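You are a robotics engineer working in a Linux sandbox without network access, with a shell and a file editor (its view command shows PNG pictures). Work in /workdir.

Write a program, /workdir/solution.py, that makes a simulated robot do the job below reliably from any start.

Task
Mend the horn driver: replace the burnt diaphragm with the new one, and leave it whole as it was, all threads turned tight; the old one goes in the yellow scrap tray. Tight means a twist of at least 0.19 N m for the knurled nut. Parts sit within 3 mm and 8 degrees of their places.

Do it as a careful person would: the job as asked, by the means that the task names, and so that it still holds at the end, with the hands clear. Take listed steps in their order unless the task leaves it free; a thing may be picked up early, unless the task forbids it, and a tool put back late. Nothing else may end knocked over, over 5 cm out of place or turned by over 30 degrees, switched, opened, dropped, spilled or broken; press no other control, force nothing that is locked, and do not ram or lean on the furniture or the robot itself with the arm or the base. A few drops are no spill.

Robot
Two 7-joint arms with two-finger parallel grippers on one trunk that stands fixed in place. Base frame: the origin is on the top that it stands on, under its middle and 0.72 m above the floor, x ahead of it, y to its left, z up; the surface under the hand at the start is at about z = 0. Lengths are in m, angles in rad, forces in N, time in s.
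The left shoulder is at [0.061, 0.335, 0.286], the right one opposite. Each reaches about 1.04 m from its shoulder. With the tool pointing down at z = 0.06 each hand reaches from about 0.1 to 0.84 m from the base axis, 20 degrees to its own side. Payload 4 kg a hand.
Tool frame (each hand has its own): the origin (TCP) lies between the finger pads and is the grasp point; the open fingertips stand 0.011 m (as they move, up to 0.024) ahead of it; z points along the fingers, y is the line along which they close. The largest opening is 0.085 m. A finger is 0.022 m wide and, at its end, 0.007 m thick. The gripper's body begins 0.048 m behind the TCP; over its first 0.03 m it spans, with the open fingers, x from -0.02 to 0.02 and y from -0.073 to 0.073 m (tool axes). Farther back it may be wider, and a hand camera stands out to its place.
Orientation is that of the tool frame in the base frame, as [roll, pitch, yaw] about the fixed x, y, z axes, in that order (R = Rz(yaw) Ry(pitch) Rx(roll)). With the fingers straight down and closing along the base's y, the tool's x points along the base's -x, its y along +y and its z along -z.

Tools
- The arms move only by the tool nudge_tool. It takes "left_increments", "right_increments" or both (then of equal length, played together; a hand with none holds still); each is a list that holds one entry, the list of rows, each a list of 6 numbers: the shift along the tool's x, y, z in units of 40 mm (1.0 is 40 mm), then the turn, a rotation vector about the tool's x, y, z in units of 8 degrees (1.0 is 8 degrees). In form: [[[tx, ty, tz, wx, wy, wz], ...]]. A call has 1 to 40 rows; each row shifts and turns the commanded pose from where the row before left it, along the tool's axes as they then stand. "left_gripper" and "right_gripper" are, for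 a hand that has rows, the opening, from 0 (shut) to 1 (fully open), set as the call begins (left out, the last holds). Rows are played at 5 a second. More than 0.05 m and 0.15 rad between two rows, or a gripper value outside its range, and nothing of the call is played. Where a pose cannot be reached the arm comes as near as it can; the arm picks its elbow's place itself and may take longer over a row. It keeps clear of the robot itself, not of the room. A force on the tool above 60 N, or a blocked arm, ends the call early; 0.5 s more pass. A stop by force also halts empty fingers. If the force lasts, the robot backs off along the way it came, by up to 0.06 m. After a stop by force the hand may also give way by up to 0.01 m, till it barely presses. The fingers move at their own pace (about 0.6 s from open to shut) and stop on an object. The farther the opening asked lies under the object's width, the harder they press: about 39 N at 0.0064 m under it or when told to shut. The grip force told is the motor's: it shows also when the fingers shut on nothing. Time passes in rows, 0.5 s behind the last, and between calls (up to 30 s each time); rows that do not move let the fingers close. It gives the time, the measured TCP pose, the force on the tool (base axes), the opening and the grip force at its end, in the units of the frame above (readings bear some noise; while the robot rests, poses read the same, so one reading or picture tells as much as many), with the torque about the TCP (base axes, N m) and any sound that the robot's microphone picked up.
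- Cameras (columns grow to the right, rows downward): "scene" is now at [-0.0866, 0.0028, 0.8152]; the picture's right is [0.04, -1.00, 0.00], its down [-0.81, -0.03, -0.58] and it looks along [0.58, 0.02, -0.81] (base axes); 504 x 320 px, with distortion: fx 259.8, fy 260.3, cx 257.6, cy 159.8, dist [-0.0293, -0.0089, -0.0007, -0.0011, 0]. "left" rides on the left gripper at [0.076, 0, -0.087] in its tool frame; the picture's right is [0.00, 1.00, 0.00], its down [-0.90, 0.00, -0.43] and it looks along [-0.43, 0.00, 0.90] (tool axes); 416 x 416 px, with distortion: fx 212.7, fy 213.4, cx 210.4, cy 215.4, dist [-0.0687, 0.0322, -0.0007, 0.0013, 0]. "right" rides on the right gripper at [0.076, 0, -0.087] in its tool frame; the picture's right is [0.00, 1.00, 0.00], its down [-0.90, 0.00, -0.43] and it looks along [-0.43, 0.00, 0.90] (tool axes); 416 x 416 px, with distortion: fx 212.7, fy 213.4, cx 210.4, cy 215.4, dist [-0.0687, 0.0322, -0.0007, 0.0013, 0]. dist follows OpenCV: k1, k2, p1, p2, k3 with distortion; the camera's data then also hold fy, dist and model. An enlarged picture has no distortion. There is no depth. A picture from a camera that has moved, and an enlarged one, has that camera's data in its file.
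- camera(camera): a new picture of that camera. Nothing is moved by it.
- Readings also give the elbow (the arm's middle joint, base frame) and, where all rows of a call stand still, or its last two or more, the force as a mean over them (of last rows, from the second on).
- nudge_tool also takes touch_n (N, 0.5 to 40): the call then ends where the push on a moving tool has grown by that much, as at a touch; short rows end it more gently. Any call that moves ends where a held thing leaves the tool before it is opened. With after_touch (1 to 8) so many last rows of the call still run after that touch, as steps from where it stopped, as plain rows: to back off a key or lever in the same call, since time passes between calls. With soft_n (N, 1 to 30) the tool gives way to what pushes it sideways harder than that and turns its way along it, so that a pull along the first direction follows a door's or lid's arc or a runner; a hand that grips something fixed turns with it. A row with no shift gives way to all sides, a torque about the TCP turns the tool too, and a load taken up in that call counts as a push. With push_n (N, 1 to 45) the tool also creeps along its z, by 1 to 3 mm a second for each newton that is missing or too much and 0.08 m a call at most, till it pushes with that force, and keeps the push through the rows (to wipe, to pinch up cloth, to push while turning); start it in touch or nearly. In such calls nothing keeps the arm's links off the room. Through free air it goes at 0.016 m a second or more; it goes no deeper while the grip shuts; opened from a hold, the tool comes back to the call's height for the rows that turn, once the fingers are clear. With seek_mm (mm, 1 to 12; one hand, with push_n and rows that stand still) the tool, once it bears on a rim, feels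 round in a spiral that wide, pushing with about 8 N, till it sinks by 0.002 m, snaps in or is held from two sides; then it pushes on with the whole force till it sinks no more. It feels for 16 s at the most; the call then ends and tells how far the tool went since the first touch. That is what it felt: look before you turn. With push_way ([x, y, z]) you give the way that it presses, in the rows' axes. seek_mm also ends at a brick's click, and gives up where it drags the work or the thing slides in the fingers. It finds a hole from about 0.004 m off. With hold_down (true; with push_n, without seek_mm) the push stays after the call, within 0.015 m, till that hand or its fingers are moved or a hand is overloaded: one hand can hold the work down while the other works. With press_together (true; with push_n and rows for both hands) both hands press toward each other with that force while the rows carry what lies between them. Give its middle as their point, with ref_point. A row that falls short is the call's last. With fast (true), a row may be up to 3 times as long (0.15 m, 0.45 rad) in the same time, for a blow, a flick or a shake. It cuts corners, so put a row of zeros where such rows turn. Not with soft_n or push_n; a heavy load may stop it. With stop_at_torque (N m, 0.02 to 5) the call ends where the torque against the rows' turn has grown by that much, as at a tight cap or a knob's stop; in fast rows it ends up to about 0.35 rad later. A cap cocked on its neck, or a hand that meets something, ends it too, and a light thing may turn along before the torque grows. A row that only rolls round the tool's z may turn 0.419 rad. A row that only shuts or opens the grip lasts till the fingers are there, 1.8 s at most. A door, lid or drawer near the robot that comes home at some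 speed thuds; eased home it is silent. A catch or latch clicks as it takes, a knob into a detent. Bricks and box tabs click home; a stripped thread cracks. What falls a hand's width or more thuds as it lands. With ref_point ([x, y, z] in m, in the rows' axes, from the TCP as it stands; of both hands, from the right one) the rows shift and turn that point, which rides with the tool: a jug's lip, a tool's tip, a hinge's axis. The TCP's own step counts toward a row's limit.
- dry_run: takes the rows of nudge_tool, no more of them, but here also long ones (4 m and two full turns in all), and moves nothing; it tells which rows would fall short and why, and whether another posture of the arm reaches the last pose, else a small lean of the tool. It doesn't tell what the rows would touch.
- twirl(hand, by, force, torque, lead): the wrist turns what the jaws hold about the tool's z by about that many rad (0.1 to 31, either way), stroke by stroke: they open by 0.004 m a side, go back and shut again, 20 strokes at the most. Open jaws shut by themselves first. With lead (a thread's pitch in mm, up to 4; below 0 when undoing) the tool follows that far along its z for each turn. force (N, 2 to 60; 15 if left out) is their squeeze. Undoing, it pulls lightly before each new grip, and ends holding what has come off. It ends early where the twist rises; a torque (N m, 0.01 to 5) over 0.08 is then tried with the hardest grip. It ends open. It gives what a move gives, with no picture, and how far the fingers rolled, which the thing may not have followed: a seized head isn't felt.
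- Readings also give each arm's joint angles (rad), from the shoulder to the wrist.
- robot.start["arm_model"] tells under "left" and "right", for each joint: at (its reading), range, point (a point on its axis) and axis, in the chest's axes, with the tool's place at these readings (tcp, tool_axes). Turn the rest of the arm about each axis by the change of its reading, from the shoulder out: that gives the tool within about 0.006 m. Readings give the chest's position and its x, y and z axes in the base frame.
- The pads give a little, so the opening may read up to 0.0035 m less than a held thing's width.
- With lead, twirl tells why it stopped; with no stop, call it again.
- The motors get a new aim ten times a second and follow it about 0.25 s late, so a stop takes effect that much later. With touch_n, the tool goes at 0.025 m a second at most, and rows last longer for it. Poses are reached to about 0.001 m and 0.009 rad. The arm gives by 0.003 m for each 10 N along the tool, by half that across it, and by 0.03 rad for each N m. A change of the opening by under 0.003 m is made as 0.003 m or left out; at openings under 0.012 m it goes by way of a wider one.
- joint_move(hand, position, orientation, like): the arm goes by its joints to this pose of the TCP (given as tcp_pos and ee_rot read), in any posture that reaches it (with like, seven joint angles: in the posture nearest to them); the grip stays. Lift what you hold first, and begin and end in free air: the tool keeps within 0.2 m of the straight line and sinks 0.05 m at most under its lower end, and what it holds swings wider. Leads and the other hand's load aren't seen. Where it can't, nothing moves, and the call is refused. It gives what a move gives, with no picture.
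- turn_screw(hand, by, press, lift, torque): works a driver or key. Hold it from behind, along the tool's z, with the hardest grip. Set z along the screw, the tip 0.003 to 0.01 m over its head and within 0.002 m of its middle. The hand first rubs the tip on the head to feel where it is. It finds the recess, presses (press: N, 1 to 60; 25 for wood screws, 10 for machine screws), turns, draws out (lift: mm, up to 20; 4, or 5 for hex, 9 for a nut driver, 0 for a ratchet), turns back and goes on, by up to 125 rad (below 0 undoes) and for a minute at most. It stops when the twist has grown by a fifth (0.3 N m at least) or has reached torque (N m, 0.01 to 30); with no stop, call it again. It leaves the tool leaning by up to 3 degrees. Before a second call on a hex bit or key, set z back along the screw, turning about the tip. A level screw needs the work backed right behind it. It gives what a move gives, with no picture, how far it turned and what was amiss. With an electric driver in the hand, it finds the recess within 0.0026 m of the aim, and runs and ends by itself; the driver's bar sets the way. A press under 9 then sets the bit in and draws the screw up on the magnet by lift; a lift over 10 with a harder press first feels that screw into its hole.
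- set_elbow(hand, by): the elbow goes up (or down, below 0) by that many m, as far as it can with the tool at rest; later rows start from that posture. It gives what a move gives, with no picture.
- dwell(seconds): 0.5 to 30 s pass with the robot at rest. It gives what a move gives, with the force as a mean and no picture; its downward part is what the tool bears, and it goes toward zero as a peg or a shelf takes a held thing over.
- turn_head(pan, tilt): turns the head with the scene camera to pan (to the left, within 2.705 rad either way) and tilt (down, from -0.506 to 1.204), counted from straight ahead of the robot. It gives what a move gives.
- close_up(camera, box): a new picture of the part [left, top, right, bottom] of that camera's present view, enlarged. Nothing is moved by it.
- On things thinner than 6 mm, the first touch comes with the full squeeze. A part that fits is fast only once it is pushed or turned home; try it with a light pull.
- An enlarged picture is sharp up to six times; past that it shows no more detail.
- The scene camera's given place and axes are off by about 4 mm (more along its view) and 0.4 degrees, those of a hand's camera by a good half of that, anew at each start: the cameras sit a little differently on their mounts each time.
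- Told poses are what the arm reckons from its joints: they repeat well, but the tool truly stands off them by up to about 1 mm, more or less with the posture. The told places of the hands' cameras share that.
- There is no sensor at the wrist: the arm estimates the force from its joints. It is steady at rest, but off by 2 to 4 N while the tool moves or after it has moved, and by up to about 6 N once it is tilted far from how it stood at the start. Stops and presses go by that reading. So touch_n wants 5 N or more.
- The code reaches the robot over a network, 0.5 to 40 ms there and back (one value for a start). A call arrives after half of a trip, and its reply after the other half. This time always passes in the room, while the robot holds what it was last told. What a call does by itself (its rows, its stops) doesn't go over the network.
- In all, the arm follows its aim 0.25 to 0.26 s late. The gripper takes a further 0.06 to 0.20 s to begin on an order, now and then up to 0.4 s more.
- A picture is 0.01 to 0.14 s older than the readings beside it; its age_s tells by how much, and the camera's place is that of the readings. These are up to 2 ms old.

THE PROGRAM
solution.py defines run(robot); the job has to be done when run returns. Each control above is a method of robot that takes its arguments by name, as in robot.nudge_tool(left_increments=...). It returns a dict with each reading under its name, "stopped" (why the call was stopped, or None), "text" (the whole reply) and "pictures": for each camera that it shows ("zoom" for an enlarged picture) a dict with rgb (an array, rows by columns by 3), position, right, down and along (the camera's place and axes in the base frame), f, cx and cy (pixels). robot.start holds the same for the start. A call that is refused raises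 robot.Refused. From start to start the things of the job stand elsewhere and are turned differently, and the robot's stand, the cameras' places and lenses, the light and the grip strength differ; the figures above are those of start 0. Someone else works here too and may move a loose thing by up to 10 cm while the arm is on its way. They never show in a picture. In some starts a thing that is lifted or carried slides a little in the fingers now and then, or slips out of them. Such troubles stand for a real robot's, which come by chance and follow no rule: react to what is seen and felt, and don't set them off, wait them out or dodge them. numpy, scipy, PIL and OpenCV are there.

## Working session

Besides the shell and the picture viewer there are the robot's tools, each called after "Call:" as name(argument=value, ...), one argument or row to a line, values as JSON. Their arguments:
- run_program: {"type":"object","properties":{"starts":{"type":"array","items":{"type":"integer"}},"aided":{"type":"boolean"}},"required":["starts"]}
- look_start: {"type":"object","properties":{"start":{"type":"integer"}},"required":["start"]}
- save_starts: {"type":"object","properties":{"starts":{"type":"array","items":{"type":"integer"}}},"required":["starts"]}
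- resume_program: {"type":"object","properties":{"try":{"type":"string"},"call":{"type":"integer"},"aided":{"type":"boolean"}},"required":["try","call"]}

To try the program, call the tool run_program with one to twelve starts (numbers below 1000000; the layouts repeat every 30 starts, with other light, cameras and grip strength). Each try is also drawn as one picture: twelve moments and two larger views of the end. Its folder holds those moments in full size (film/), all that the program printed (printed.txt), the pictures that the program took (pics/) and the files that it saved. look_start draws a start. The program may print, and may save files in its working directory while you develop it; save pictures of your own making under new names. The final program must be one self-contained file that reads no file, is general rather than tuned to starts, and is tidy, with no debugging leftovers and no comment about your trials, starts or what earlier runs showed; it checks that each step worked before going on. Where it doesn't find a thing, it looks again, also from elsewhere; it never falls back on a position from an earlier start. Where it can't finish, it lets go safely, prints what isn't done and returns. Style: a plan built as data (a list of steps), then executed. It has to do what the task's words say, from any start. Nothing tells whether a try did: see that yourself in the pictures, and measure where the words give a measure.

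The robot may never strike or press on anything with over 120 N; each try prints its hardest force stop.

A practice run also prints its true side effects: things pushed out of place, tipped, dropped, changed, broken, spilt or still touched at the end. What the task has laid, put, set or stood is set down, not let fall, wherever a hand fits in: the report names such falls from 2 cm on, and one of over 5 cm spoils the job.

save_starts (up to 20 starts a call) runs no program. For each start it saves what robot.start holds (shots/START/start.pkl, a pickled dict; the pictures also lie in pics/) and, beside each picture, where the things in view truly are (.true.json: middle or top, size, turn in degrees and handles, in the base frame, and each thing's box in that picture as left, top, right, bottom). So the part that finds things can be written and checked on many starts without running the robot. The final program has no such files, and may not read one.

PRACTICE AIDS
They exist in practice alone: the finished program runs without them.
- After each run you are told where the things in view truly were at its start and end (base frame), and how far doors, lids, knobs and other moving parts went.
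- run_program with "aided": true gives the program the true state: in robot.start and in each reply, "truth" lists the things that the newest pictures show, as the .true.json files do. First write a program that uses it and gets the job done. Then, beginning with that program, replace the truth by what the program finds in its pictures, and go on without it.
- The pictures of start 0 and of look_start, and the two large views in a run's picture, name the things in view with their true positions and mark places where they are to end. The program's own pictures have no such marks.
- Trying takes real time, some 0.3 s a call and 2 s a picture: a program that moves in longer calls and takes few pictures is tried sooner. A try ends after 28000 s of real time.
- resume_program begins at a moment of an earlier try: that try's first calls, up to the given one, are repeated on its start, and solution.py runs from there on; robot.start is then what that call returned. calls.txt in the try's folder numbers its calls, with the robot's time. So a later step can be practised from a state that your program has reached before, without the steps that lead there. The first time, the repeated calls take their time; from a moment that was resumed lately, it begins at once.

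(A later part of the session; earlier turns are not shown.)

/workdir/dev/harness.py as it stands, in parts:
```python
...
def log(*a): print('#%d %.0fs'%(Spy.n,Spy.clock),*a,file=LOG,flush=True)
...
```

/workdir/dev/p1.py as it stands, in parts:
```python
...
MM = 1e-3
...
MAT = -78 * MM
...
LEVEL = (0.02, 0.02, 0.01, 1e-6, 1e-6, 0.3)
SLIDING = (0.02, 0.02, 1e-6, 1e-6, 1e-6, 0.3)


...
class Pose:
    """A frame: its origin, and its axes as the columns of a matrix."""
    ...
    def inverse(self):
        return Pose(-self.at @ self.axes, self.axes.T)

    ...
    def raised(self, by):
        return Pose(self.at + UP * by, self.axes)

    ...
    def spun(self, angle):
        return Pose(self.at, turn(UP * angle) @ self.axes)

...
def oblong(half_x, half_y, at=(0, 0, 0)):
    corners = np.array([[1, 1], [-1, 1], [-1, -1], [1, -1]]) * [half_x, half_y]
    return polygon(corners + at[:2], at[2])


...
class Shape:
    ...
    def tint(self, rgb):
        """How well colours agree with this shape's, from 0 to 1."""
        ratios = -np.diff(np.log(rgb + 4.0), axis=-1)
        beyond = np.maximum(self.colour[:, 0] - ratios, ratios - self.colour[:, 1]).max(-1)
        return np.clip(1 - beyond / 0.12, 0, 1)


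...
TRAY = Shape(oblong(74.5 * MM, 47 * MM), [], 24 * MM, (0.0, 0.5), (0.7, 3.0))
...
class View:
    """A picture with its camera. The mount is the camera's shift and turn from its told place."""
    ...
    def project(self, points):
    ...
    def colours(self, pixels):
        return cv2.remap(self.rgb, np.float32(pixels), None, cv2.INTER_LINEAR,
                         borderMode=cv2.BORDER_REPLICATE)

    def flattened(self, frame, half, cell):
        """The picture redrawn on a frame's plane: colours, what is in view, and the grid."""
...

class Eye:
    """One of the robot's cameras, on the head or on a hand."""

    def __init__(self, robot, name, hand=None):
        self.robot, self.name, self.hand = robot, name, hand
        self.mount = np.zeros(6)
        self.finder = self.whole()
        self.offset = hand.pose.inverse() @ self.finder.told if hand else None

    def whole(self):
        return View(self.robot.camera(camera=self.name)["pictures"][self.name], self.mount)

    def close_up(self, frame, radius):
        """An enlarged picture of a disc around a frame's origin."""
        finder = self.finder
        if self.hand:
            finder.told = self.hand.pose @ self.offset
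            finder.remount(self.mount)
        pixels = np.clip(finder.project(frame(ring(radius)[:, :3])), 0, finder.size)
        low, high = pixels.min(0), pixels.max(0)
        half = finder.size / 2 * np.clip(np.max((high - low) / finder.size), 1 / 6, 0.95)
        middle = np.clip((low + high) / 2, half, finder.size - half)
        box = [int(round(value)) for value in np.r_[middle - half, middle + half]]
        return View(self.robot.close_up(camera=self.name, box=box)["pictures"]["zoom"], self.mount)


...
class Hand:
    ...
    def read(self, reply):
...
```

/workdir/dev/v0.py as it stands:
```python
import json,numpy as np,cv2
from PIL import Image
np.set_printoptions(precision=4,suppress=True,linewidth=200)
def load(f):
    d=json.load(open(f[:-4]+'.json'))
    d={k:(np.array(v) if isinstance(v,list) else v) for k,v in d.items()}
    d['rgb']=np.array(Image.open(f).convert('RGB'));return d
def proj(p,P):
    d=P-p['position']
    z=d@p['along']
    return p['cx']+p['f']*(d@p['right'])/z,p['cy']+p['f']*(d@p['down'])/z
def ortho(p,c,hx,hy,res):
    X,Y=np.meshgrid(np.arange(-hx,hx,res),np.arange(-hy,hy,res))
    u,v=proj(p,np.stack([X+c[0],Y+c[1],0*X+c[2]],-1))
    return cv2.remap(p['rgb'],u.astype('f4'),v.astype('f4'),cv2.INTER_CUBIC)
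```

Call:
run_program(
  starts=[1,2,3,4,5,6,7,8,9,10,11,12],
  aided=true,
)

```text
start 1: the program ran to its end; ended at 56 s after 41 calls; force stops 0; side effects: none; picture: runs/009_start1/film.png
truly, at the start (base frame, m): diaphragm middle [0.427, 0.106, 0.016], turned 176.0 degrees; fibre spacer middle [0.515, -0.07, 0.064], turned 0.0 degrees; driver cover middle [0.515, -0.07, 0.081], turned 0.0 degrees; knurled nut middle [0.472, -0.07, 0.083], turned 0.0 degrees; knurled nut middle [0.558, -0.07, 0.083], turned 0.0 degrees; burnt diaphragm middle [0.515, -0.07, 0.059], turned 0.0 degrees; yellow scrap tray top [0.64, 0.038, 0.016], turned 0.0 degrees; driver magnet middle [0.515, -0.07, 0.051], turned 0.0 degrees; driver leaflet middle [0.536, 0.269, 0.133], turned 2.0 degrees; driver job board middle [0.515, -0.04, 0.006], turned 0.0 degrees; teal t-shirt middle [0.138, 0.162, 0.026], its own corners (two of the hem, then the upper outer ends) [[0.19, 0.268, 0.002], [0.095, 0.174, 0.002], [0.126, 0.171, 0.006], [0.227, 0.206, 0.001]], the middle of its top edge [0.123, 0.096, 0.004], 22% lying open; scrap tray middle [0.64, 0.038, 0.024], turned 0.0 degrees
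truly, at the end (base frame, m): diaphragm middle [0.414, 0.02, 0.019], turned -180.0 degrees; fibre spacer middle [0.515, -0.07, 0.064], turned 0.0 degrees; driver cover middle [0.515, -0.07, 0.081], turned 0.0 degrees; knurled nut middle [0.472, -0.07, 0.083], turned 0.0 degrees; knurled nut middle [0.558, -0.07, 0.083], turned 0.0 degrees; burnt diaphragm middle [0.515, -0.07, 0.059], turned 0.0 degrees; yellow scrap tray top [0.64, 0.038, 0.016], turned 0.0 degrees; driver job board middle [0.515, -0.04, 0.006], turned 0.0 degrees; driver magnet middle [0.515, -0.07, 0.051], turned 0.0 degrees; scrap tray middle [0.64, 0.038, 0.024], turned 0.0 degrees; driver leaflet middle [0.536, 0.269, 0.133], turned 2.0 degrees; teal t-shirt middle [0.138, 0.162, 0.026], its own corners (two of the hem, then the upper outer ends) [[0.19, 0.268, 0.002], [0.095, 0.174, 0.002], [0.126, 0.171, 0.006], [0.227, 0.206, 0.001]], the middle of its top edge [0.123, 0.096, 0.004], 22% lying open
finished; real 72

start 2: the program ran to its end; ended at 43 s after 37 calls; force stops 0; side effects: none; picture: runs/009_start2/film.png
truly, at the start (base frame, m): diaphragm middle [0.391, 0.073, 0.019], turned 97.0 degrees; fibre spacer middle [0.515, -0.07, 0.064], turned 0.0 degrees; driver cover middle [0.515, -0.07, 0.081], turned 0.0 degrees; knurled nut middle [0.472, -0.07, 0.083], turned 0.0 degrees; knurled nut middle [0.558, -0.07, 0.083], turned 0.0 degrees; burnt diaphragm middle [0.515, -0.07, 0.059], turned 0.0 degrees; yellow scrap tray top [0.64, 0.038, 0.016], turned 0.0 degrees; driver leaflet middle [0.526, 0.271, 0.133], turned -6.0 degrees; driver magnet middle [0.515, -0.07, 0.051], turned 0.0 degrees; driver job board middle [0.515, -0.04, 0.006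], turned 0.0 degrees; scrap tray middle [0.64, 0.038, 0.024], turned 0.0 degrees; teal t-shirt middle [0.138, 0.162, 0.026], its own corners (two of the hem, then the upper outer ends) [[0.19, 0.268, 0.002], [0.095, 0.174, 0.002], [0.126, 0.171, 0.006], [0.227, 0.206, 0.001]], the middle of its top edge [0.123, 0.096, 0.004], 22% lying open
truly, at the end (base frame, m): diaphragm middle [0.39, 0.075, 0.019], turned 97.0 degrees; fibre spacer middle [0.515, -0.07, 0.064], turned 0.0 degrees; driver cover middle [0.515, -0.07, 0.081], turned 0.0 degrees; knurled nut middle [0.472, -0.07, 0.083], turned 0.0 degrees; knurled nut middle [0.558, -0.07, 0.083], turned 0.0 degrees; burnt diaphragm middle [0.515, -0.07, 0.059], turned 0.0 degrees; yellow scrap tray top [0.64, 0.038, 0.016], turned 0.0 degrees; driver job board middle [0.515, -0.04, 0.006], turned 0.0 degrees; driver magnet middle [0.515, -0.07, 0.051], turned 0.0 degrees; driver leaflet middle [0.526, 0.271, 0.133], turned -6.0 degrees; scrap tray middle [0.64, 0.038, 0.024], turned 0.0 degrees; teal t-shirt middle [0.138, 0.162, 0.026], its own corners (two of the hem, then the upper outer ends) [[0.19, 0.268, 0.002], [0.095, 0.174, 0.002], [0.126, 0.171, 0.006], [0.227, 0.206, 0.001]], the middle of its top edge [0.123, 0.096, 0.004], 22% lying open
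n extra
    job.take_squarely('new diaphragm')
    ~~~~~~~~~~~~~~~~~^^^^^^^^^^^^^^^^^
  File "solution.py", line 716, in take_squarely
    self.take(name, self.locate(name))
    ~~~~~~~~~^^^^^^^^^^^^^^^^^^^^^^^^^
  File "solution.py", line 711, in take
    self.look_in_hand()
    ~~~~~~~~~~~~~~~~~^^
  File "solution.py", line 966, in g
    r=f(s,*a,**k); log('  '+name,*[x for x in a if isinstance(x,(str,Pose))],'->',r,after(s)); return r
  File "solution.py", line 692, in look_in_hand
    self.check_grip()
    ~~~~~~~~~~~~~~~^^
  File "solution.py", line 688, in check_grip
    raise Trouble(f"the {self.held} is not in the fingers")
<run_path>.Trouble: the new diaphragm is not in the fingers

start 3: the program ran to its end; ended at 62 s after 45 calls; force stops 0; side effects: none; picture: runs/009_start3/film.png
truly, at the start (base frame, m): diaphragm middle [0.46, 0.069, 0.019], turned 64.0 degrees; fibre spacer middle [0.515, -0.07, 0.064], turned 0.0 degrees; driver cover middle [0.515, -0.07, 0.081], turned 0.0 degrees; knurled nut middle [0.472, -0.07, 0.083], turned 0.0 degrees; knurled nut middle [0.558, -0.07, 0.083], turned 0.0 degrees; burnt diaphragm middle [0.515, -0.07, 0.059], turned 0.0 degrees; yellow scrap tray top [0.64, 0.038, 0.016], turned 0.0 degrees; driver leaflet middle [0.505, 0.268, 0.133], turned -5.0 degrees; driver magnet middle [0.515, -0.07, 0.051], turned 0.0 degrees; driver job board middle [0.515, -0.04, 0.006], turned 0.0 degrees; teal t-shirt middle [0.138, 0.162, 0.026], its own corners (two of the hem, then the upper outer ends) [[0.19, 0.268, 0.002], [0.095, 0.174, 0.002], [0.126, 0.171, 0.006], [0.227, 0.206, 0.001]], the middle of its top edge [0.123, 0.096, 0.004], 22% lying open
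truly, at the end (base frame, m): diaphragm middle [0.387, -0.053, 0.019], turned -135.0 degrees; fibre spacer middle [0.515, -0.07, 0.064], turned 0.0 degrees; driver cover middle [0.515, -0.07, 0.081], turned 0.0 degrees; knurled nut middle [0.472, -0.07, 0.083], turned 0.0 degrees; knurled nut middle [0.558, -0.07, 0.083], turned 0.0 degrees; burnt diaphragm middle [0.515, -0.07, 0.059], turned 0.0 degrees; yellow scrap tray top [0.64, 0.038, 0.016], turned 0.0 degrees; driver magnet middle [0.515, -0.07, 0.051], turned 0.0 degrees; driver job board middle [0.515, -0.04, 0.006], turned 0.0 degrees; scrap tray middle [0.64, 0.038, 0.024], turned 0.0 degrees; teal t-shirt middle [0.138, 0.162, 0.026], its own corners (two of the hem, then the upper outer ends) [[0.19, 0.268, 0.002], [0.095, 0.174, 0.002], [0.126, 0.171, 0.006], [0.227, 0.206, 0.001]], the middle of its top edge [0.123, 0.096, 0.004], 22% lying open; driver leaflet middle [0.505, 0.268, 0.133], turned -5.0 degrees
finished; real 89

start 4: the program ran to its end; ended at 60 s after 45 calls; force stops 0; side effects: none; picture: runs/009_start4/film.png
truly, at the start (base frame, m): diaphragm middle [0.227, 0.13, 0.019], turned 45.0 degrees; fibre spacer middle [0.23, -0.015, 0.064], turned -90.0 degrees; driver cover middle [0.23, -0.015, 0.081], turned -90.0 degrees; knurled nut middle [0.23, 0.028, 0.083], turned -90.0 degrees; knurled nut middle [0.23, -0.058, 0.083], turned -90.0 degrees; burnt diaphragm middle [0.23, -0.015, 0.059], turned -90.0 degrees; yellow scrap tray top [0.338, -0.14, 0.016], turned -90.0 degrees; scrap tray middle [0.338, -0.14, 0.024], turned -90.0 degrees; driver leaflet middle [0.586, -0.071, 0.133], turned -89.0 degrees; yellow duster middle [0.401,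 -0.411, 0.017], its own corners [[0.402, -0.505, 0.001], [0.387, -0.399, 0.001], [0.468, -0.315, 0.001], [0.467, -0.492, 0.001]], 30% lying open; teal t-shirt middle [0.462, 0.362, 0.026], its own corners (two of the hem, then the upper outer ends) [[0.568, 0.31, 0.002], [0.474, 0.405, 0.002], [0.471, 0.374, 0.006], [0.506, 0.273, 0.001]], the middle of its top edge [0.396, 0.377, 0.004], 22% lying open; driver magnet middle [0.23, -0.015, 0.051], turned -90.0 degrees; driver job board middle [0.26, -0.015, 0.006], turned -90.0 degrees
truly, at the end (base frame, m): diaphragm middle [0.33, 0.067, 0.019], turned 90.0 degrees; fibre spacer middle [0.23, -0.015, 0.064], turned -90.0 degrees; driver cover middle [0.23, -0.015, 0.081], turned -90.0 degrees; knurled nut middle [0.23, 0.028, 0.083], turned -90.0 degrees; knurled nut middle [0.23, -0.058, 0.083], turned -90.0 degrees; burnt diaphragm middle [0.23, -0.015, 0.059], turned -90.0 degrees; yellow scrap tray top [0.338, -0.14, 0.016], turned -90.0 degrees; driver job board middle [0.26, -0.015, 0.006], turned -90.0 degrees; driver magnet middle [0.23, -0.015, 0.051], turned -90.0 degrees; scrap tray middle [0.338, -0.14, 0.024], turned -90.0 degrees; driver leaflet middle [0.586, -0.071, 0.133], turned -89.0 degrees; teal t-shirt middle [0.462, 0.362, 0.026], its own corners (two of the hem, then the upper outer ends) [[0.568, 0.31, 0.002], [0.474, 0.405, 0.002], [0.471, 0.374, 0.006], [0.506, 0.273, 0.001]], the middle of its top edge [0.396, 0.377, 0.004], 22% lying open
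finished; real 86

start 5: the program ran to its end; ended at 61 s after 47 calls; force stops 0; side effects: none; picture: runs/009_start5/film.png
truly, at the start (base frame, m): diaphragm middle [0.401, -0.016, 0.019], turned 86.0 degrees; fibre spacer middle [0.515, -0.07, 0.064], turned 0.0 degrees; driver cover middle [0.515, -0.07, 0.081], turned 0.0 degrees; knurled nut middle [0.472, -0.07, 0.083], turned 0.0 degrees; knurled nut middle [0.558, -0.07, 0.083], turned 0.0 degrees; burnt diaphragm middle [0.515, -0.07, 0.059], turned 0.0 degrees; yellow scrap tray top [0.64, 0.038, 0.016], turned 0.0 degrees; driver leaflet middle [0.549, 0.268, 0.133], turned -6.0 degrees; driver magnet middle [0.515, -0.07, 0.051], turned 0.0 degrees; driver job board middle [0.515, -0.04, 0.006], turned 0.0 degrees; scrap tray middle [0.64, 0.038, 0.024], turned 0.0 degrees; teal t-shirt middle [0.138, 0.162, 0.026], its own corners (two of the hem, then the upper outer ends) [[0.19, 0.268, 0.002], [0.095, 0.174, 0.002], [0.126, 0.171, 0.006], [0.227, 0.206, 0.001]], the middle of its top edge [0.123, 0.096, 0.004], 22% lying open
truly, at the end (base frame, m): diaphragm middle [0.397, -0.116, 0.019], turned 0.0 degrees; fibre spacer middle [0.515, -0.07, 0.064], turned 0.0 degrees; driver cover middle [0.515, -0.07, 0.081], turned 0.0 degrees; knurled nut middle [0.472, -0.07, 0.083], turned 0.0 degrees; knurled nut middle [0.558, -0.07, 0.083], turned 0.0 degrees; burnt diaphragm middle [0.515, -0.07, 0.059], turned 0.0 degrees; yellow scrap tray top [0.64, 0.038, 0.016], turned 0.0 degrees; driver magnet middle [0.515, -0.07, 0.051], turned 0.0 degrees; driver job board middle [0.515, -0.04, 0.006], turned 0.0 degrees; scrap tray middle [0.64, 0.038, 0.024], turned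 0.0 degrees; teal t-shirt middle [0.138, 0.162, 0.026], its own corners (two of the hem, then the upper outer ends) [[0.19, 0.268, 0.002], [0.095, 0.174, 0.002], [0.126, 0.171, 0.006], [0.227, 0.206, 0.001]], the middle of its top edge [0.123, 0.096, 0.004], 22% lying open; driver leaflet middle [0.549, 0.268, 0.133], turned -6.0 degrees
finished; real 87

start 6: the program ran to its end; ended at 61 s after 52 calls; force stops 0; side effects: none; picture: runs/009_start6/film.png
truly, at the start (base frame, m): diaphragm middle [0.398, -0.119, 0.019], turned 92.0 degrees; fibre spacer middle [0.515, -0.07, 0.064], turned 0.0 degrees; driver cover middle [0.515, -0.07, 0.081], turned 0.0 degrees; knurled nut middle [0.472, -0.07, 0.083], turned 0.0 degrees; knurled nut middle [0.558, -0.07, 0.083], turned 0.0 degrees; burnt diaphragm middle [0.515, -0.07, 0.059], turned 0.0 degrees; yellow scrap tray top [0.64, 0.038, 0.016], turned 0.0 degrees; driver leaflet middle [0.545, 0.277, 0.133], turned 1.0 degrees; driver magnet middle [0.515, -0.07, 0.051], turned 0.0 degrees; driver job board middle [0.515, -0.04, 0.006], turned 0.0 degrees; scrap tray middle [0.64, 0.038, 0.024], turned 0.0 degrees; teal t-shirt middle [0.138, 0.163, 0.026], its own corners (two of the hem, then the upper outer ends) [[0.19, 0.269, 0.002], [0.095, 0.174, 0.002], [0.126, 0.171, 0.006], [0.227, 0.206, 0.001]], the middle of its top edge [0.123, 0.096, 0.004], 22% lying open
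truly, at the end (base frame, m): diaphragm middle [0.431, 0.03, 0.019], turned 0.0 degrees; fibre spacer middle [0.515, -0.07, 0.064], turned 0.0 degrees; driver cover middle [0.515, -0.07, 0.081], turned 0.0 degrees; knurled nut middle [0.472, -0.07, 0.083], turned 0.0 degrees; knurled nut middle [0.558, -0.07, 0.083], turned 0.0 degrees; burnt diaphragm middle [0.515, -0.07, 0.059], turned 0.0 degrees; yellow scrap tray top [0.64, 0.038, 0.016], turned 0.0 degrees; driver job board middle [0.515, -0.04, 0.006], turned 0.0 degrees; driver magnet middle [0.515, -0.07, 0.051], turned 0.0 degrees; scrap tray middle [0.64, 0.038, 0.024], turned 0.0 degrees; driver leaflet middle [0.545, 0.277, 0.133], turned 1.0 degrees; teal t-shirt middle [0.138, 0.163, 0.026], its own corners (two of the hem, then the upper outer ends) [[0.19, 0.269, 0.002], [0.095, 0.174, 0.002], [0.126, 0.171, 0.006], [0.227, 0.206, 0.001]], the middle of its top edge [0.123, 0.096, 0.004], 22% lying open
finished; real 87

start 7: the program ran to its end; ended at 58 s after 49 calls; force stops 0; side effects: none; picture: runs/009_start7/film.png
truly, at the start (base frame, m): diaphragm middle [0.344, 0.068, 0.019], turned 174.0 degrees; fibre spacer middle [0.515, -0.07, 0.064], turned 0.0 degrees; driver cover middle [0.515, -0.07, 0.081], turned 0.0 degrees; knurled nut middle [0.472, -0.07, 0.083], turned 0.0 degrees; knurled nut middle [0.558, -0.07, 0.083], turned 0.0 degrees; burnt diaphragm middle [0.515, -0.07, 0.059], turned 0.0 degrees; yellow scrap tray top [0.64, 0.038, 0.016], turned 0.0 degrees; driver leaflet middle [0.56, 0.264, 0.133], turned -1.0 degrees; driver magnet middle [0.515, -0.07, 0.051], turned 0.0 degrees; driver job board middle [0.515, -0.04, 0.006],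 turned 0.0 degrees; scrap tray middle [0.64, 0.038, 0.024], turned 0.0 degrees; teal t-shirt middle [0.138, 0.162, 0.026], its own corners (two of the hem, then the upper outer ends) [[0.19, 0.268, 0.002], [0.095, 0.174, 0.002], [0.126, 0.171, 0.006], [0.227, 0.206, 0.001]], the middle of its top edge [0.123, 0.096, 0.004], 22% lying open
truly, at the end (base frame, m): diaphragm middle [0.386, -0.052, 0.019], turned -135.0 degrees; fibre spacer middle [0.515, -0.07, 0.064], turned 0.0 degrees; driver cover middle [0.515, -0.07, 0.081], turned 0.0 degrees; knurled nut middle [0.472, -0.07, 0.083], turned 0.0 degrees; knurled nut middle [0.558, -0.07, 0.083], turned 0.0 degrees; burnt diaphragm middle [0.515, -0.07, 0.059], turned 0.0 degrees; yellow scrap tray top [0.64, 0.038, 0.016], turned 0.0 degrees; driver magnet middle [0.515, -0.07, 0.051], turned 0.0 degrees; driver job board middle [0.515, -0.04, 0.006], turned 0.0 degrees; scrap tray middle [0.64, 0.038, 0.024], turned 0.0 degrees; teal t-shirt middle [0.138, 0.162, 0.026], its own corners (two of the hem, then the upper outer ends) [[0.19, 0.268, 0.002], [0.095, 0.174, 0.002], [0.126, 0.171, 0.006], [0.227, 0.206, 0.001]], the middle of its top edge [0.123, 0.096, 0.004], 22% lying open; driver leaflet middle [0.56, 0.264, 0.133], turned -1.0 degrees
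finished; real 82

start 8: the program ran to its end; ended at 58 s after 49 calls; force stops 0; side effects: none; picture: runs/009_start8/film.png
truly, at the start (base frame, m): diaphragm middle [0.482, 0.056, 0.019], turned 156.0 degrees; fibre spacer middle [0.515, -0.07, 0.064], turned 0.0 degrees; driver cover middle [0.515, -0.07, 0.081], turned 0.0 degrees; knurled nut middle [0.472, -0.07, 0.083], turned 0.0 degrees; knurled nut middle [0.558, -0.07, 0.083], turned 0.0 degrees; burnt diaphragm middle [0.515, -0.07, 0.059], turned 0.0 degrees; yellow scrap tray top [0.64, 0.038, 0.016], turned 0.0 degrees; driver leaflet middle [0.518, 0.272, 0.133], turned 5.0 degrees; driver magnet middle [0.515, -0.07, 0.051], turned 0.0 degrees; driver job board middle [0.515, -0.04, 0.006], turned 0.0 degrees; scrap tray middle [0.64, 0.038, 0.024], turned 0.0 degrees; teal t-shirt middle [0.138, 0.162, 0.026], its own corners (two of the hem, then the upper outer ends) [[0.19, 0.268, 0.002], [0.095, 0.174, 0.002], [0.126, 0.171, 0.006], [0.227, 0.206, 0.001]], the middle of its top edge [0.123, 0.096, 0.004], 22% lying open
truly, at the end (base frame, m): diaphragm middle [0.389, 0.0, 0.019], turned 180.0 degrees; fibre spacer middle [0.515, -0.07, 0.064], turned 0.0 degrees; driver cover middle [0.515, -0.07, 0.081], turned 0.0 degrees; knurled nut middle [0.472, -0.07, 0.083], turned 0.0 degrees; knurled nut middle [0.558, -0.07, 0.083], turned 0.0 degrees; burnt diaphragm middle [0.515, -0.07, 0.059], turned 0.0 degrees; yellow scrap tray top [0.64, 0.038, 0.016], turned 0.0 degrees; driver magnet middle [0.515, -0.07, 0.051], turned 0.0 degrees; driver job board middle [0.515, -0.04, 0.006], turned 0.0 degrees; scrap tray middle [0.64, 0.038, 0.024], turned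 0.0 degrees; teal t-shirt middle [0.138, 0.162, 0.026], its own corners (two of the hem, then the upper outer ends) [[0.19, 0.268, 0.002], [0.095, 0.174, 0.002], [0.126, 0.171, 0.006], [0.227, 0.206, 0.001]], the middle of its top edge [0.123, 0.096, 0.004], 22% lying open; driver leaflet middle [0.518, 0.272, 0.133], turned 5.0 degrees
finished; real 86

start 9: the program ran to its end; ended at 65 s after 60 calls; force stops 0; side effects: none; picture: runs/009_start9/film.png
truly, at the start (base frame, m): diaphragm middle [0.322, -0.053, 0.019], turned 16.0 degrees; fibre spacer middle [0.515, -0.07, 0.064], turned 0.0 degrees; driver cover middle [0.515, -0.07, 0.081], turned 0.0 degrees; knurled nut middle [0.472, -0.07, 0.083], turned 0.0 degrees; knurled nut middle [0.558, -0.07, 0.083], turned 0.0 degrees; burnt diaphragm middle [0.515, -0.07, 0.059], turned 0.0 degrees; yellow scrap tray top [0.64, 0.038, 0.016], turned 0.0 degrees; driver leaflet middle [0.542, 0.26, 0.133], turned -4.0 degrees; driver magnet middle [0.515, -0.07, 0.051], turned 0.0 degrees; driver job board middle [0.515, -0.04, 0.006], turned 0.0 degrees; scrap tray middle [0.64, 0.038, 0.024], turned 0.0 degrees; teal t-shirt middle [0.138, 0.162, 0.026], its own corners (two of the hem, then the upper outer ends) [[0.19, 0.268, 0.002], [0.095, 0.174, 0.002], [0.126, 0.171, 0.006], [0.227, 0.206, 0.001]], the middle of its top edge [0.123, 0.096, 0.004], 22% lying open
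truly, at the end (base frame, m): diaphragm middle [0.435, 0.034, 0.019], turned 0.0 degrees; fibre spacer middle [0.515, -0.07, 0.064], turned 0.0 degrees; driver cover middle [0.515, -0.07, 0.081], turned 0.0 degrees; knurled nut middle [0.472, -0.07, 0.083], turned 0.0 degrees; knurled nut middle [0.558, -0.07, 0.083], turned 0.0 degrees; burnt diaphragm middle [0.515, -0.07, 0.059], turned 0.0 degrees; yellow scrap tray top [0.64, 0.038, 0.016], turned 0.0 degrees; driver job board middle [0.515, -0.04, 0.006], turned 0.0 degrees; driver magnet middle [0.515, -0.07, 0.051], turned 0.0 degrees; scrap tray middle [0.64, 0.038, 0.024], turned 0.0 degrees; driver leaflet middle [0.542, 0.26, 0.133], turned -4.0 degrees; teal t-shirt middle [0.138, 0.162, 0.026], its own corners (two of the hem, then the upper outer ends) [[0.19, 0.268, 0.002], [0.095, 0.174, 0.002], [0.126, 0.171, 0.006], [0.227, 0.206, 0.001]], the middle of its top edge [0.123, 0.096, 0.004], 22% lying open
finished; real 104

start 10: the program ran to its end; ended at 63 s after 57 calls; force stops 0; side effects: none; picture: runs/009_start10/film.png
truly, at the start (base frame, m): diaphragm middle [0.326, -0.04, 0.019], turned -175.0 degrees; fibre spacer middle [0.515, -0.07, 0.064], turned 0.0 degrees; driver cover middle [0.515, -0.07, 0.081], turned 0.0 degrees; knurled nut middle [0.472, -0.07, 0.083], turned 0.0 degrees; knurled nut middle [0.558, -0.07, 0.083], turned 0.0 degrees; burnt diaphragm middle [0.515, -0.07, 0.059], turned 0.0 degrees; yellow scrap tray top [0.64, 0.038, 0.016], turned 0.0 degrees; driver leaflet middle [0.542, 0.273, 0.133], turned -4.0 degrees; driver magnet middle [0.515, -0.07, 0.051], turned 0.0 degrees; driver job board middle [0.515, -0.04, 0.006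], turned 0.0 degrees; teal t-shirt middle [0.138, 0.162, 0.026], its own corners (two of the hem, then the upper outer ends) [[0.19, 0.268, 0.002], [0.095, 0.174, 0.002], [0.126, 0.171, 0.006], [0.227, 0.206, 0.001]], the middle of its top edge [0.123, 0.096, 0.004], 22% lying open; scrap tray middle [0.64, 0.038, 0.024], turned 0.0 degrees
truly, at the end (base frame, m): diaphragm middle [0.435, 0.031, 0.019], turned -180.0 degrees; fibre spacer middle [0.515, -0.07, 0.064], turned 0.0 degrees; driver cover middle [0.515, -0.07, 0.081], turned 0.0 degrees; knurled nut middle [0.472, -0.07, 0.083], turned 0.0 degrees; knurled nut middle [0.558, -0.07, 0.083], turned 0.0 degrees; burnt diaphragm middle [0.515, -0.07, 0.059], turned 0.0 degrees; yellow scrap tray top [0.64, 0.038, 0.016], turned 0.0 degrees; driver job board middle [0.515, -0.04, 0.006], turned 0.0 degrees; driver magnet middle [0.515, -0.07, 0.051], turned 0.0 degrees; scrap tray middle [0.64, 0.038, 0.024], turned 0.0 degrees; driver leaflet middle [0.542, 0.273, 0.133], turned -4.0 degrees; teal t-shirt middle [0.138, 0.162, 0.026], its own corners (two of the hem, then the upper outer ends) [[0.19, 0.268, 0.002], [0.095, 0.174, 0.002], [0.126, 0.171, 0.006], [0.227, 0.206, 0.001]], the middle of its top edge [0.123, 0.096, 0.004], 22% lying open
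finished; real 97

start 11: the program ran to its end; ended at 53 s after 36 calls; force stops 0; side effects: none; picture: runs/009_start11/film.png
truly, at the start (base frame, m): diaphragm middle [0.224, 0.16, 0.019], turned 6.0 degrees; fibre spacer middle [0.23, -0.015, 0.064], turned -90.0 degrees; driver cover middle [0.23, -0.015, 0.081], turned -90.0 degrees; knurled nut middle [0.23, 0.028, 0.083], turned -90.0 degrees; knurled nut middle [0.23, -0.058, 0.083], turned -90.0 degrees; burnt diaphragm middle [0.23, -0.015, 0.059], turned -90.0 degrees; yellow scrap tray top [0.338, -0.14, 0.016], turned -90.0 degrees; driver leaflet middle [0.568, -0.008, 0.133], turned -96.0 degrees; scrap tray middle [0.338, -0.14, 0.024], turned -90.0 degrees; teal t-shirt middle [0.463, 0.362, 0.026], its own corners (two of the hem, then the upper outer ends) [[0.569, 0.31, 0.002], [0.474, 0.405, 0.002], [0.471, 0.374, 0.006], [0.506, 0.273, 0.001]], the middle of its top edge [0.396, 0.377, 0.004], 22% lying open; driver magnet middle [0.23, -0.015, 0.051], turned -90.0 degrees; driver job board middle [0.26, -0.015, 0.006], turned -90.0 degrees; yellow duster middle [0.401, -0.411, 0.017], its own corners [[0.402, -0.505, 0.001], [0.387, -0.4, 0.001], [0.468, -0.315, 0.001], [0.466, -0.492, 0.001]], 30% lying open
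truly, at the end (base frame, m): diaphragm middle [0.335, 0.066, 0.019], turned 88.0 degrees; fibre spacer middle [0.23, -0.015, 0.064], turned -90.0 degrees; driver cover middle [0.23, -0.015, 0.081], turned -90.0 degrees; knurled nut middle [0.23, 0.028, 0.083], turned -90.0 degrees; knurled nut middle [0.23, -0.058, 0.083], turned -90.0 degrees; burnt diaphragm middle [0.23, -0.015, 0.059], turned -90.0 degrees; yellow scrap tray top [0.338, -0.14, 0.016], turned -90.0 degrees; driver job board middle [0.26, -0.015, 0.006], turned -90.0 degrees; driver magnet middle [0.23, -0.015, 0.051], turned -90.0 degrees; scrap tray middle [0.338, -0.14, 0.024], turned -90.0 degrees; driver leaflet middle [0.568, -0.008, 0.133], turned -96.0 degrees; teal t-shirt middle [0.463, 0.362, 0.026], its own corners (two of the hem, then the upper outer ends) [[0.569, 0.31, 0.002], [0.474, 0.405, 0.002], [0.471, 0.374, 0.006], [0.506, 0.273, 0.001]], the middle of its top edge [0.396, 0.377, 0.004], 22% lying open
Traceback (most recent call last):
  File "solution.py", line 1006, in run
    if 'extra' in globals(): extra(job,robot)
                             ~~~~~^^^^^^^^^^^
  File "solution.py", line 1017, in extra
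    job.set_down(job.spots['cover'])
    ~~~~~~~~~~~~^^^^^^^^^^^^^^^^^^^^
  File "solution.py", line 754, in set_down
    self.lower_onto(spot)
    ~~~~~~~~~~~~~~~^^^^^^
  File "solution.py", line 743, in lower_onto
    self.travel(tool.raised(30 * MM))
    ~~~~~~~~~~~^^^^^^^^^^^^^^^^^^^^^^
  File "solution.py", line 567, in travel
    raise Trouble("the hand did not get where it was sent")
<run_path>.Trouble: the hand did not get where it was sent

start 12: the program ran to its end; ended at 58 s after 43 calls; force stops 0; side effects: none; picture: runs/009_start12/film.png
truly, at the start (base frame, m): diaphragm middle [0.355, -0.005, 0.019], turned 49.0 degrees; fibre spacer middle [0.515, -0.07, 0.064], turned 0.0 degrees; driver cover middle [0.515, -0.07, 0.081], turned 0.0 degrees; knurled nut middle [0.472, -0.07, 0.083], turned 0.0 degrees; knurled nut middle [0.558, -0.07, 0.083], turned 0.0 degrees; burnt diaphragm middle [0.515, -0.07, 0.059], turned 0.0 degrees; yellow scrap tray top [0.64, 0.038, 0.016], turned 0.0 degrees; driver magnet middle [0.515, -0.07, 0.051], turned 0.0 degrees; driver leaflet middle [0.505, 0.26, 0.133], turned 1.0 degrees; driver job board middle [0.515, -0.04, 0.006], turned 0.0 degrees; teal t-shirt middle [0.138, 0.162, 0.026], its own corners (two of the hem, then the upper outer ends) [[0.19, 0.268, 0.002], [0.095, 0.174, 0.002], [0.126, 0.171, 0.006], [0.227, 0.206, 0.001]], the middle of its top edge [0.123, 0.096, 0.004], 22% lying open; scrap tray middle [0.64, 0.038, 0.024], turned 0.0 degrees
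truly, at the end (base frame, m): diaphragm middle [0.648, -0.092, 0.019], turned 45.0 degrees; fibre spacer middle [0.515, -0.07, 0.064], turned 0.0 degrees; driver cover middle [0.515, -0.07, 0.081], turned 0.0 degrees; knurled nut middle [0.472, -0.07, 0.083], turned 0.0 degrees; knurled nut middle [0.558, -0.07, 0.083], turned 0.0 degrees; burnt diaphragm middle [0.515, -0.07, 0.059], turned 0.0 degrees; yellow scrap tray top [0.64, 0.038, 0.016], turned 0.0 degrees; driver magnet middle [0.515, -0.07, 0.051], turned 0.0 degrees; driver job board middle [0.515, -0.04, 0.006], turned 0.0 degrees; scrap tray middle [0.64, 0.038, 0.024], turned 0.0 degrees; yellow duster middle [0.911, 0.101, 0.017], its own corners [[1.005, 0.102, 0.001], [0.9, 0.087, 0.001], [0.815, 0.167, 0.001], [0.992, 0.166, 0.001]], 30% lying open; driver leaflet middle [0.505, 0.26, 0.133], turned 1.0 degrees
finished; real 78
```

```bash
cd /workdir/runs && grep -A30 'STEP pick' 009_start2/log.txt | cut -c1-230 | head -12; echo; grep -A30 'STEP pick' 009_start11/log.txt | cut -c1-260| head -22; echo; grep -B30 'STATE 1' 009_start9/log.txt | cut -c1-200; tail -3 009_start11/calls.txt | cut -c1-300
```

```text
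#31 33s STEP pick
#32 36s     play 10 85.0 {'fast': True} True (385.6 98.9 104.2 y-83.3 t0.2,-0.1) gap84.7 [-2.   0.9  0. ] [-0.25 -0.27  0.18] q7 -1.66
#33 36s   measure NEW (388.5 73.8 19.9 y-83.2 t0.1,-0.1) -> (391.7 72.7 19.4 y-83.3 t0.7,-0.5) [0.86] [([0.391, 0.073], [0.012, 0.027], 97.0, 0)] cpu0.1
#34 38s     play 5 61.6 {'fast': True} True (391.9 71.9 65.9 y-83.4 t-0.1,-0.1) gap61.9 [ 1.6  1.6 -0.5] [-0.36  0.24  0.31] q7 -1.56
#35 40s     play 8 None {'touch_n': 7.0} True (391.2 72.4 34.0 y-83.3 t-0.0,-0.1) gap61.9 [0.7 0.  0. ] [-0.02 -0.04  0.17] q7 -1.53
#35 40s   feel (391.7 72.7 34.1 y-83.3 t-0.0,0.0) -> -0.0001431246052748637 
#36 41s     play 1 43.6  True (391.3 72.3 34.1 y-83.3 t0.1,-0.1) gap51.7 [ 0.8 -0.7  0.2] [ 0.   -0.04  0.13] q7 -1.53
#37 43s   ! ['stopped in row 5 (right hand): the held thing left the tool; the commanded pose is now the measured one']
#37 43s     play 7 None  False (391.6 72.4 95.6 y-83.4 t0.2,0.1) gap43.1 [-1.3  2.1 -2.4] [-0.26 -0.17  0.04] q7 -1.58
#37 43s Traceback (most recent call last):
  File "solution.py", line 1006, in run
    if 'extra' in globals(): extra(job,robot)

#24 34s STEP pick
#25 38s     play 9 85.0 {'fast': True} True (197.8 156.1 100.3 y6.5 t-0.2,0.1) gap85.3 [-0.5 -2.1  0.6] [ 0.42  0.06 -0.15] q7 -0.82
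#26 38s   measure NEW (222.3 158.3 15.7 y6.5 t0.5,0.4) -> (223.5 159.4 18.8 y6.3 t0.9,-0.3) [0.93] [([0.224, 0.16], [0.012, 0.027], 6.0, 0)] cpu0.2
#27 40s     play 5 61.6 {'fast': True} True (223.7 159.4 65.6 y6.5 t-0.2,0.1) gap61.2 [ 0.7 -1.3  1.9] [ 0.29  0.13 -0.03] q7 -0.77
#28 42s     play 9 None {'touch_n': 7.0} True (223.6 159.5 32.8 y6.1 t0.1,0.0) gap61.2 [ 2.4 -1.8  0.9] [ 0.23  0.32 -0.1 ] q7 -0.76
#28 42s   feel (223.5 159.4 33.6 y6.3 t-0.0,0.0) -> -0.000767607895884009 
#29 43s     play 1 43.6  True (223.6 159.4 32.7 y6.1 t0.1,0.0) gap51.6 [ 1.7 -2.   0.9] [ 0.26  0.29 -0.06] q7 -0.76
#30 45s     play 7 None  True (223.3 159.6 120.8 y6.1 t0.1,0.0) gap51.6 [ 1.1 -0.1 -0.7] [ 0.11  0.22 -0.23] q7 -0.81
#31 45s   measure NEW (223.2 159.6 106.9 y6.3 t0.9,-0.3) -> (223.1 159.4 107.5 y6.2 t0.3,0.1) [0.82] [([0.224, 0.159], [0.1, 0.115], 6.0, 0)] cpu0.0
#31 45s   look_in_hand -> None (-0.2 0.2 13.3 y-0.2 t0.4,-0.1)
#32 49s     play 15 None  True (229.7 -14.5 132.6 y89.8 t-0.1,0.3) gap51.6 [ 0.9 -1.3  0.8] [ 0.48  0.37 -0.05] q7 0.59
#33 49s   measure NEW (229.9 -14.6 119.3 y90.0 t-0.0,0.1) -> (229.7 -14.2 120.0 y90.0 t-0.2,-0.6) [0.81] [([0.23, -0.014], [0.112, 0.127], 90.0, 0)] cpu0.0
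#33 49s   look_in_hand -> None (0.2 0.0 12.6 y-0.1 t-0.4,-0.3)
#34 51s     play 8 None  True (326.5 67.0 92.3 y89.8 t-0.3,-0.4) gap51.6 [0.4 0.2 0.7] [ 0.12  0.18 -0.12] q7 0.71
#35 51s   measure NEW (326.5 67.1 79.7 y89.9 t0.0,0.0) -> (326.9 66.5 76.6 y91.8 t2.6,0.1) [0.82] [([0.327, 0.066], [0.067, 0.085], 92.0, 3)] cpu0.0
#35 51s   look_in_hand -> None (-0.4 0.5 15.7 y-2.0 t-0.3,2.3)
#36 52s   ! ['stopped in row 5 (right hand): the held thing left the tool; the commanded pose is now the measured one']
#36 52s     play 5 None  False (325.4 68.1 65.1 y88.3 t2.1,-0.3) gap42.9 [ 0.6 -1.3  1.5] [0.22 0.3  0.02] q7 0.67
#36 52s Traceback (most recent call last):
  File "solution.py", line 1006, in run
    if 'extra' in globals(): extra(job,robot)
                             ~~~~~^^^^^^^^^^^

#0 0s STEP survey [] real 0
#5 2s   measure DRIVER (501.0 -81.0 90.0 y0.0 t0.0,0.0) -> (514.2 -84.8 83.1 y-0.3 t0.0,0.0) [0.88] [([0.515, -0.07], [0.012, 0.089], 0.0, 0)] cpu0.1
#6 7s     play 15 None  True (319.4 480.4 419.7 y-123.1 t0.0,0.1) gap85.2 [ 0.2 -0.6  0.1] [ 0.15 -0.09 -0.05] q7 -2.69
#8 9s     play 10 85.0 {'fast': True} True (513.5 -84.2 330.2 y89.8 t0.1,-0.0) gap85.2 [ 0.6 -1.3  0.4] [ 0.15  0.01 -0.05] q7 1.11
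#10 9s   measure DRIVER (514.2 -84.8 90.0 y-0.3 t0.0,0.0) -> (514.8 -66.8 92.9 y-0.1 t0.0,-0.0) [0.94] [([0.515, -0.07], [0.012, 0.089], 0.0, 0)] cpu0.1
#11 9s   measure NEW (319.8 -49.9 20.0 y14.9 t0.0,-0.0) -> (320.2 -49.9 17.8 y15.6 t0.7,-0.1) [0.93] [([0.322, -0.053], [0.012, 0.027], 16.0, 0)] cpu0.1
#12 9s   measure TRAY (639.5 42.4 36.0 y-0.1 t0.0,-0.0) -> None [0.48, 0.33] [([0.64, 0.038], [0.012, 0.036], 0.0, 0)] cpu0.1
#13 9s   measure TRAY (659.0 42.4 36.0 y-0.1 t0.0,-0.0) -> None [0.47, 0.36] [([0.64, 0.038], [0.012, 0.036], 0.0, 0)] cpu0.1
#14 9s   measure TRAY (621.5 40.9 36.0 y-0.1 t0.0,-0.0) -> None [0.49, 0.3] [([0.64, 0.038], [0.012, 0.036], 0.0, 0)] cpu0.1
#15 9s   measure TRAY (602.0 41.0 36.0 y-0.1 t0.0,-0.0) -> None [0.27, 0.29] [([0.64, 0.038], [0.012, 0.036], 0.0, 0)] cpu0.1
#16 9s   measure TRAY (644.0 42.4 24.0 y-0.1 t0.0,-0.0) -> None [0.48, 0.28] [([0.64, 0.038], [0.012, 0.036], 0.0, 0)] cpu0.1
#17 9s   measure TRAY (662.0 43.9 24.0 y-0.1 t0.0,-0.0) -> None [0.48, 0.38] [([0.64, 0.038], [0.012, 0.036], 0.0, 0)] cpu0.1
#18 9s   measure TRAY (626.0 43.9 24.0 y-0.1 t0.0,-0.0) -> None [0.47, 0.31] [([0.64, 0.038], [0.012, 0.036], 0.0, 0)] cpu0.1
#19 9s   measure TRAY (608.0 42.5 24.0 y-0.1 t0.0,-0.0) -> None [0.29, 0.32] [([0.64, 0.038], [0.012, 0.036], 0.0, 0)] cpu0.1
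#20 9s   measure TRAY (615.5 33.5 75.0 y-0.1 t0.0,-0.0) -> None [0.46, 0.14] [([0.64, 0.038], [0.012, 0.036], 0.0, 0)] cpu0.1
#21 9s   measure TRAY (503.0 33.7 75.0 y4.9 t0.0,-0.0) -> None [0.18, 0.09] [([0.64, 0.038], [0.012, 0.036], 0.0, 0)] cpu0.1
#22 9s   measure TRAY (596.0 33.5 75.0 y-0.1 t0.0,-0.0) -> None [0.47, 0.32] [([0.64, 0.038], [0.012, 0.036], 0.0, 0)] cpu0.1
#23 9s   measure TRAY (417.5 29.4 75.0 y-0.1 t0.0,-0.0) -> None [0.52] [([0.64, 0.038], [0.012, 0.036], 0.0, 0)] cpu0.1
#24 9s   measure TRAY (514.9 -2.3 101.0 y-90.1 t0.0,-0.0) -> None [0.47, 0.14] [([0.64, 0.038], [0.012, 0.036], 0.0, 0)] cpu0.1
#25 9s   measure TRAY (538.8 -83.4 101.0 y-0.1 t0.0,-0.0) -> None [0.35, 0.33] [([0.64, 0.038], [0.012, 0.036], 0.0, 0)] cpu0.1
#26 9s   measure TRAY (595.9 -2.5 101.0 y84.9 t0.0,-0.0) -> None [0.34] [([0.64, 0.038], [0.012, 0.036], 0.0, 0)] cpu0.1
#27 9s   measure TRAY (490.8 -83.3 101.0 y-0.1 t0.0,-0.0) -> None [0.35] [([0.64, 0.038], [0.012, 0.036], 0.0, 0)] cpu0.1
#28 19s     play 3 85.0 {'fast': True} True (515.2 -66.9 329.8 y89.8 t0.1,-0.1) gap85.2 [-0.5 -0.8 -0.6] [-0.12 -0.18 -0.03] q7 1.08
#30 19s   measure TRAY (641.0 40.9 36.0 y-0.1 t0.0,-0.0) -> None [0.52, 0.3] [([0.64, 0.038], [0.012, 0.036], 0.0, 0)] cpu0.1
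#31 19s   measure TRAY (659.0 42.4 36.0 y-0.1 t0.0,-0.0) -> (641.7 41.9 36.0 y-0.1 t0.0,-0.0) [0.56, 0.31] [([0.64, 0.038], [0.012, 0.036], 0.0, 0)] cpu0.1
#31 19s   plan_spots -> None {'cover': (435.0 33.3 20.0 y-0.1 t0.0,-0.0), 'spacer': (386.7 -110.6 20.0 y-0.1 t0.0,-0.0), 'near nut': (666.7 -97.2 26.0 y-0.1 t0.0,-0.0), 'far nut': (347.0 29.5 26.0 y-0
#31 19s STATE 1 call 31
34 50.8 s nudge_tool
35 50.8 s close_up
36 52.5 s nudge_tool
```

```bash
cd /workdir/dev && python3 - <<'E'
s=open('p1.py').read()
s=s.replace('''SLIDING = (0.02, 0.02, 1e-6, 1e-6, 1e-6, 0.3)
''','')
s=s.replace('''class Eye:
''','''def measure_tray(view, frame):
    """The tray's pose on the plane of its rim, from its patch of colour; None if it isn't seen."""
    rgb, shown, grid = view.flattened(frame, 0.33, MM)
    patch = np.uint8((TRAY.tint(rgb) > 0.5) & shown)
    patch = cv2.morphologyEx(patch, cv2.MORPH_CLOSE, np.ones((5, 5), np.uint8))
    patch = cv2.morphologyEx(patch, cv2.MORPH_OPEN, cv2.getStructuringElement(cv2.MORPH_ELLIPSE, (37, 37)))
    for outline in cv2.findContours(patch, cv2.RETR_EXTERNAL, cv2.CHAIN_APPROX_SIMPLE)[0]:
        x, y = outline[:, 0].T
        middle, sides, angle = cv2.minAreaRect(np.float32(grid[y, x, :2]))
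        excess = np.array([max(sides), min(sides)]) - np.ptp(TRAY.rim[:, :2], axis=0)
        if np.abs(excess).max() < 15 * MM:
            pose = frame @ Pose((*middle, 0)).spun(np.radians(angle + 90 * (sides[0] < sides[1])))
            seen_walls = np.maximum(excess, 0) * np.clip(pose.inverse()(view.pose.at)[:2] / 0.12, -1, 1)
            return pose @ Pose((*(-seen_walls / 2), 0))
    return None


class Eye:
''')
open('p1.py','w').write(s)
E
cat > t6.py <<'E'
import pickle,glob
from p1 import *
from v0 import load
Pose.__repr__=lambda s:'(%.1f %.1f %.1f yaw %.1f)'%(*(s.at*1000),np.degrees(s.yaw))
for s in range(1,13):
    R=f'../runs/009_start{s}/'
    d=pickle.load(open(R+'state_02.pkl','rb')); drv=Pose(*d['job']['driver'][1:])
    f=sorted(glob.glob(R+'pics/*_right.png')+glob.glob(R+'pics/*_left.png'))[3]
    v=View(load(f),d['mount'])
    p=measure_tray(v,drv.raised(MAT+TRAY.thickness))
    c=v.colours(v.project(p(oblong(.05,.03)[:,:3]))[None])[0]
    print(s,d['side'],drv,p, np.round(-np.diff(np.log(c+4),axis=-1).mean(0),2))
E
python3 t6.py; cd ../runs; for s in 3 4 5 6 7 8 9 10 12; do grep -A30 'STEP pick' 009_start$s/log.txt | grep -E 'look_in|None \[' | cut -c1-150; echo; done
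```

```text
1 right (515.1 -70.0 89.6 yaw -0.2) (641.9 38.3 35.6 yaw 179.8) [0.2  1.14]
2 right (515.7 -70.5 89.5 yaw -0.2) (643.5 38.3 35.5 yaw 179.8) [0.22 1.12]
3 right (514.9 -69.2 89.9 yaw -0.1) (641.5 39.9 35.9 yaw -0.1) [0.19 1.04]
4 right (230.0 -15.0 89.5 yaw 90.1) (340.3 -141.2 35.5 yaw -89.9) [0.2  1.05]
5 right (514.6 -70.3 89.2 yaw -0.0) (641.1 37.9 35.2 yaw -0.0) [0.16 1.06]
6 right (516.1 -70.0 91.2 yaw -0.1) (643.8 38.7 37.2 yaw 179.9) [0.15 1.11]
7 right (515.2 -70.2 89.9 yaw 0.1) (642.3 39.1 35.9 yaw 0.8) [0.19 1.09]
8 right (515.1 -69.5 90.3 yaw -0.0) (640.4 40.3 36.3 yaw 0.9) [0.15 0.99]
9 right (515.1 -69.7 89.9 yaw 0.2) (641.2 38.8 35.9 yaw 0.2) [0.15 1.07]
10 right (514.6 -70.5 89.8 yaw -0.2) (640.5 36.5 35.8 yaw 179.8) [0.13 0.85]
11 right (229.7 -15.1 89.7 yaw 90.2) (339.0 -141.3 35.7 yaw -89.8) [0.3  1.07]
12 right (515.5 -70.7 90.0 yaw -0.0) (642.1 37.9 36.0 yaw -0.0) [0.22 1.06]
#35 47s   look_in_hand -> None (1.1 -0.3 14.6 y180.0 t-0.0,-0.7)
#37 51s   look_in_hand -> None (0.9 -0.2 15.2 y180.0 t0.0,-0.1)
#39 53s   look_in_hand -> None (1.0 -0.4 15.0 y179.9 t-0.1,-0.4)

#35 47s   look_in_hand -> None (0.1 0.6 15.6 y0.1 t-0.5,-0.5)
#37 50s   look_in_hand -> None (0.3 0.6 15.0 y-0.0 t-0.8,-0.5)
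#39 52s   look_in_hand -> None (0.1 0.4 15.4 y-0.0 t-0.5,-0.0)

#37 46s   look_in_hand -> None (-0.3 0.2 14.5 y0.0 t0.4,-0.2)
#39 50s   look_in_hand -> None (-0.2 -0.0 15.8 y-0.0 t0.9,0.1)
#41 52s   look_in_hand -> None (-0.6 0.2 16.1 y-0.0 t1.4,0.3)

#42 47s   look_in_hand -> None (0.7 -0.1 15.3 y179.8 t0.7,-0.3)
#44 50s   look_in_hand -> None (0.3 -0.1 15.1 y179.8 t0.9,-0.3)
#46 52s   look_in_hand -> None (-0.2 0.0 16.0 y179.8 t1.6,-0.3)

#39 44s   look_in_hand -> None (-0.1 -0.2 14.4 y0.3 t-0.2,-0.3)
#41 47s   look_in_hand -> None (-0.1 0.2 14.3 y0.2 t-0.3,0.1)
#43 49s   look_in_hand -> None (-0.1 -0.1 14.5 y0.2 t-0.2,-0.1)

#39 45s   look_in_hand -> None (0.2 -0.2 14.5 y-0.0 t-0.2,-0.0)
#41 46s   look_in_hand -> None (0.4 -0.2 14.4 y-0.1 t-0.4,-0.1)
#43 49s   look_in_hand -> None (0.2 -0.2 14.7 y-0.0 t0.1,0.1)

#50 52s   look_in_hand -> None (-1.1 0.0 15.2 y-0.3 t0.8,-1.9)
#52 54s   look_in_hand -> None (-1.1 0.4 15.4 y-0.2 t0.7,-0.2)
#54 56s   look_in_hand -> None (-1.0 0.3 15.6 y-0.2 t1.2,-0.1)

#47 49s   look_in_hand -> None (0.6 0.0 14.6 y-0.3 t0.0,0.2)
#49 51s   look_in_hand -> None (0.6 -0.1 14.6 y-0.3 t-0.1,0.0)
#51 53s   look_in_hand -> None (0.4 -0.3 14.9 y-0.3 t0.2,0.0)

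#33 44s   look_in_hand -> None (-0.3 0.6 14.6 y0.1 t-0.2,-0.2)
#35 46s   look_in_hand -> None (-0.2 0.5 14.2 y0.1 t-0.4,-0.2)
#37 49s   look_in_hand -> None (-0.1 0.4 14.1 y0.0 t-0.4,0.2)
```

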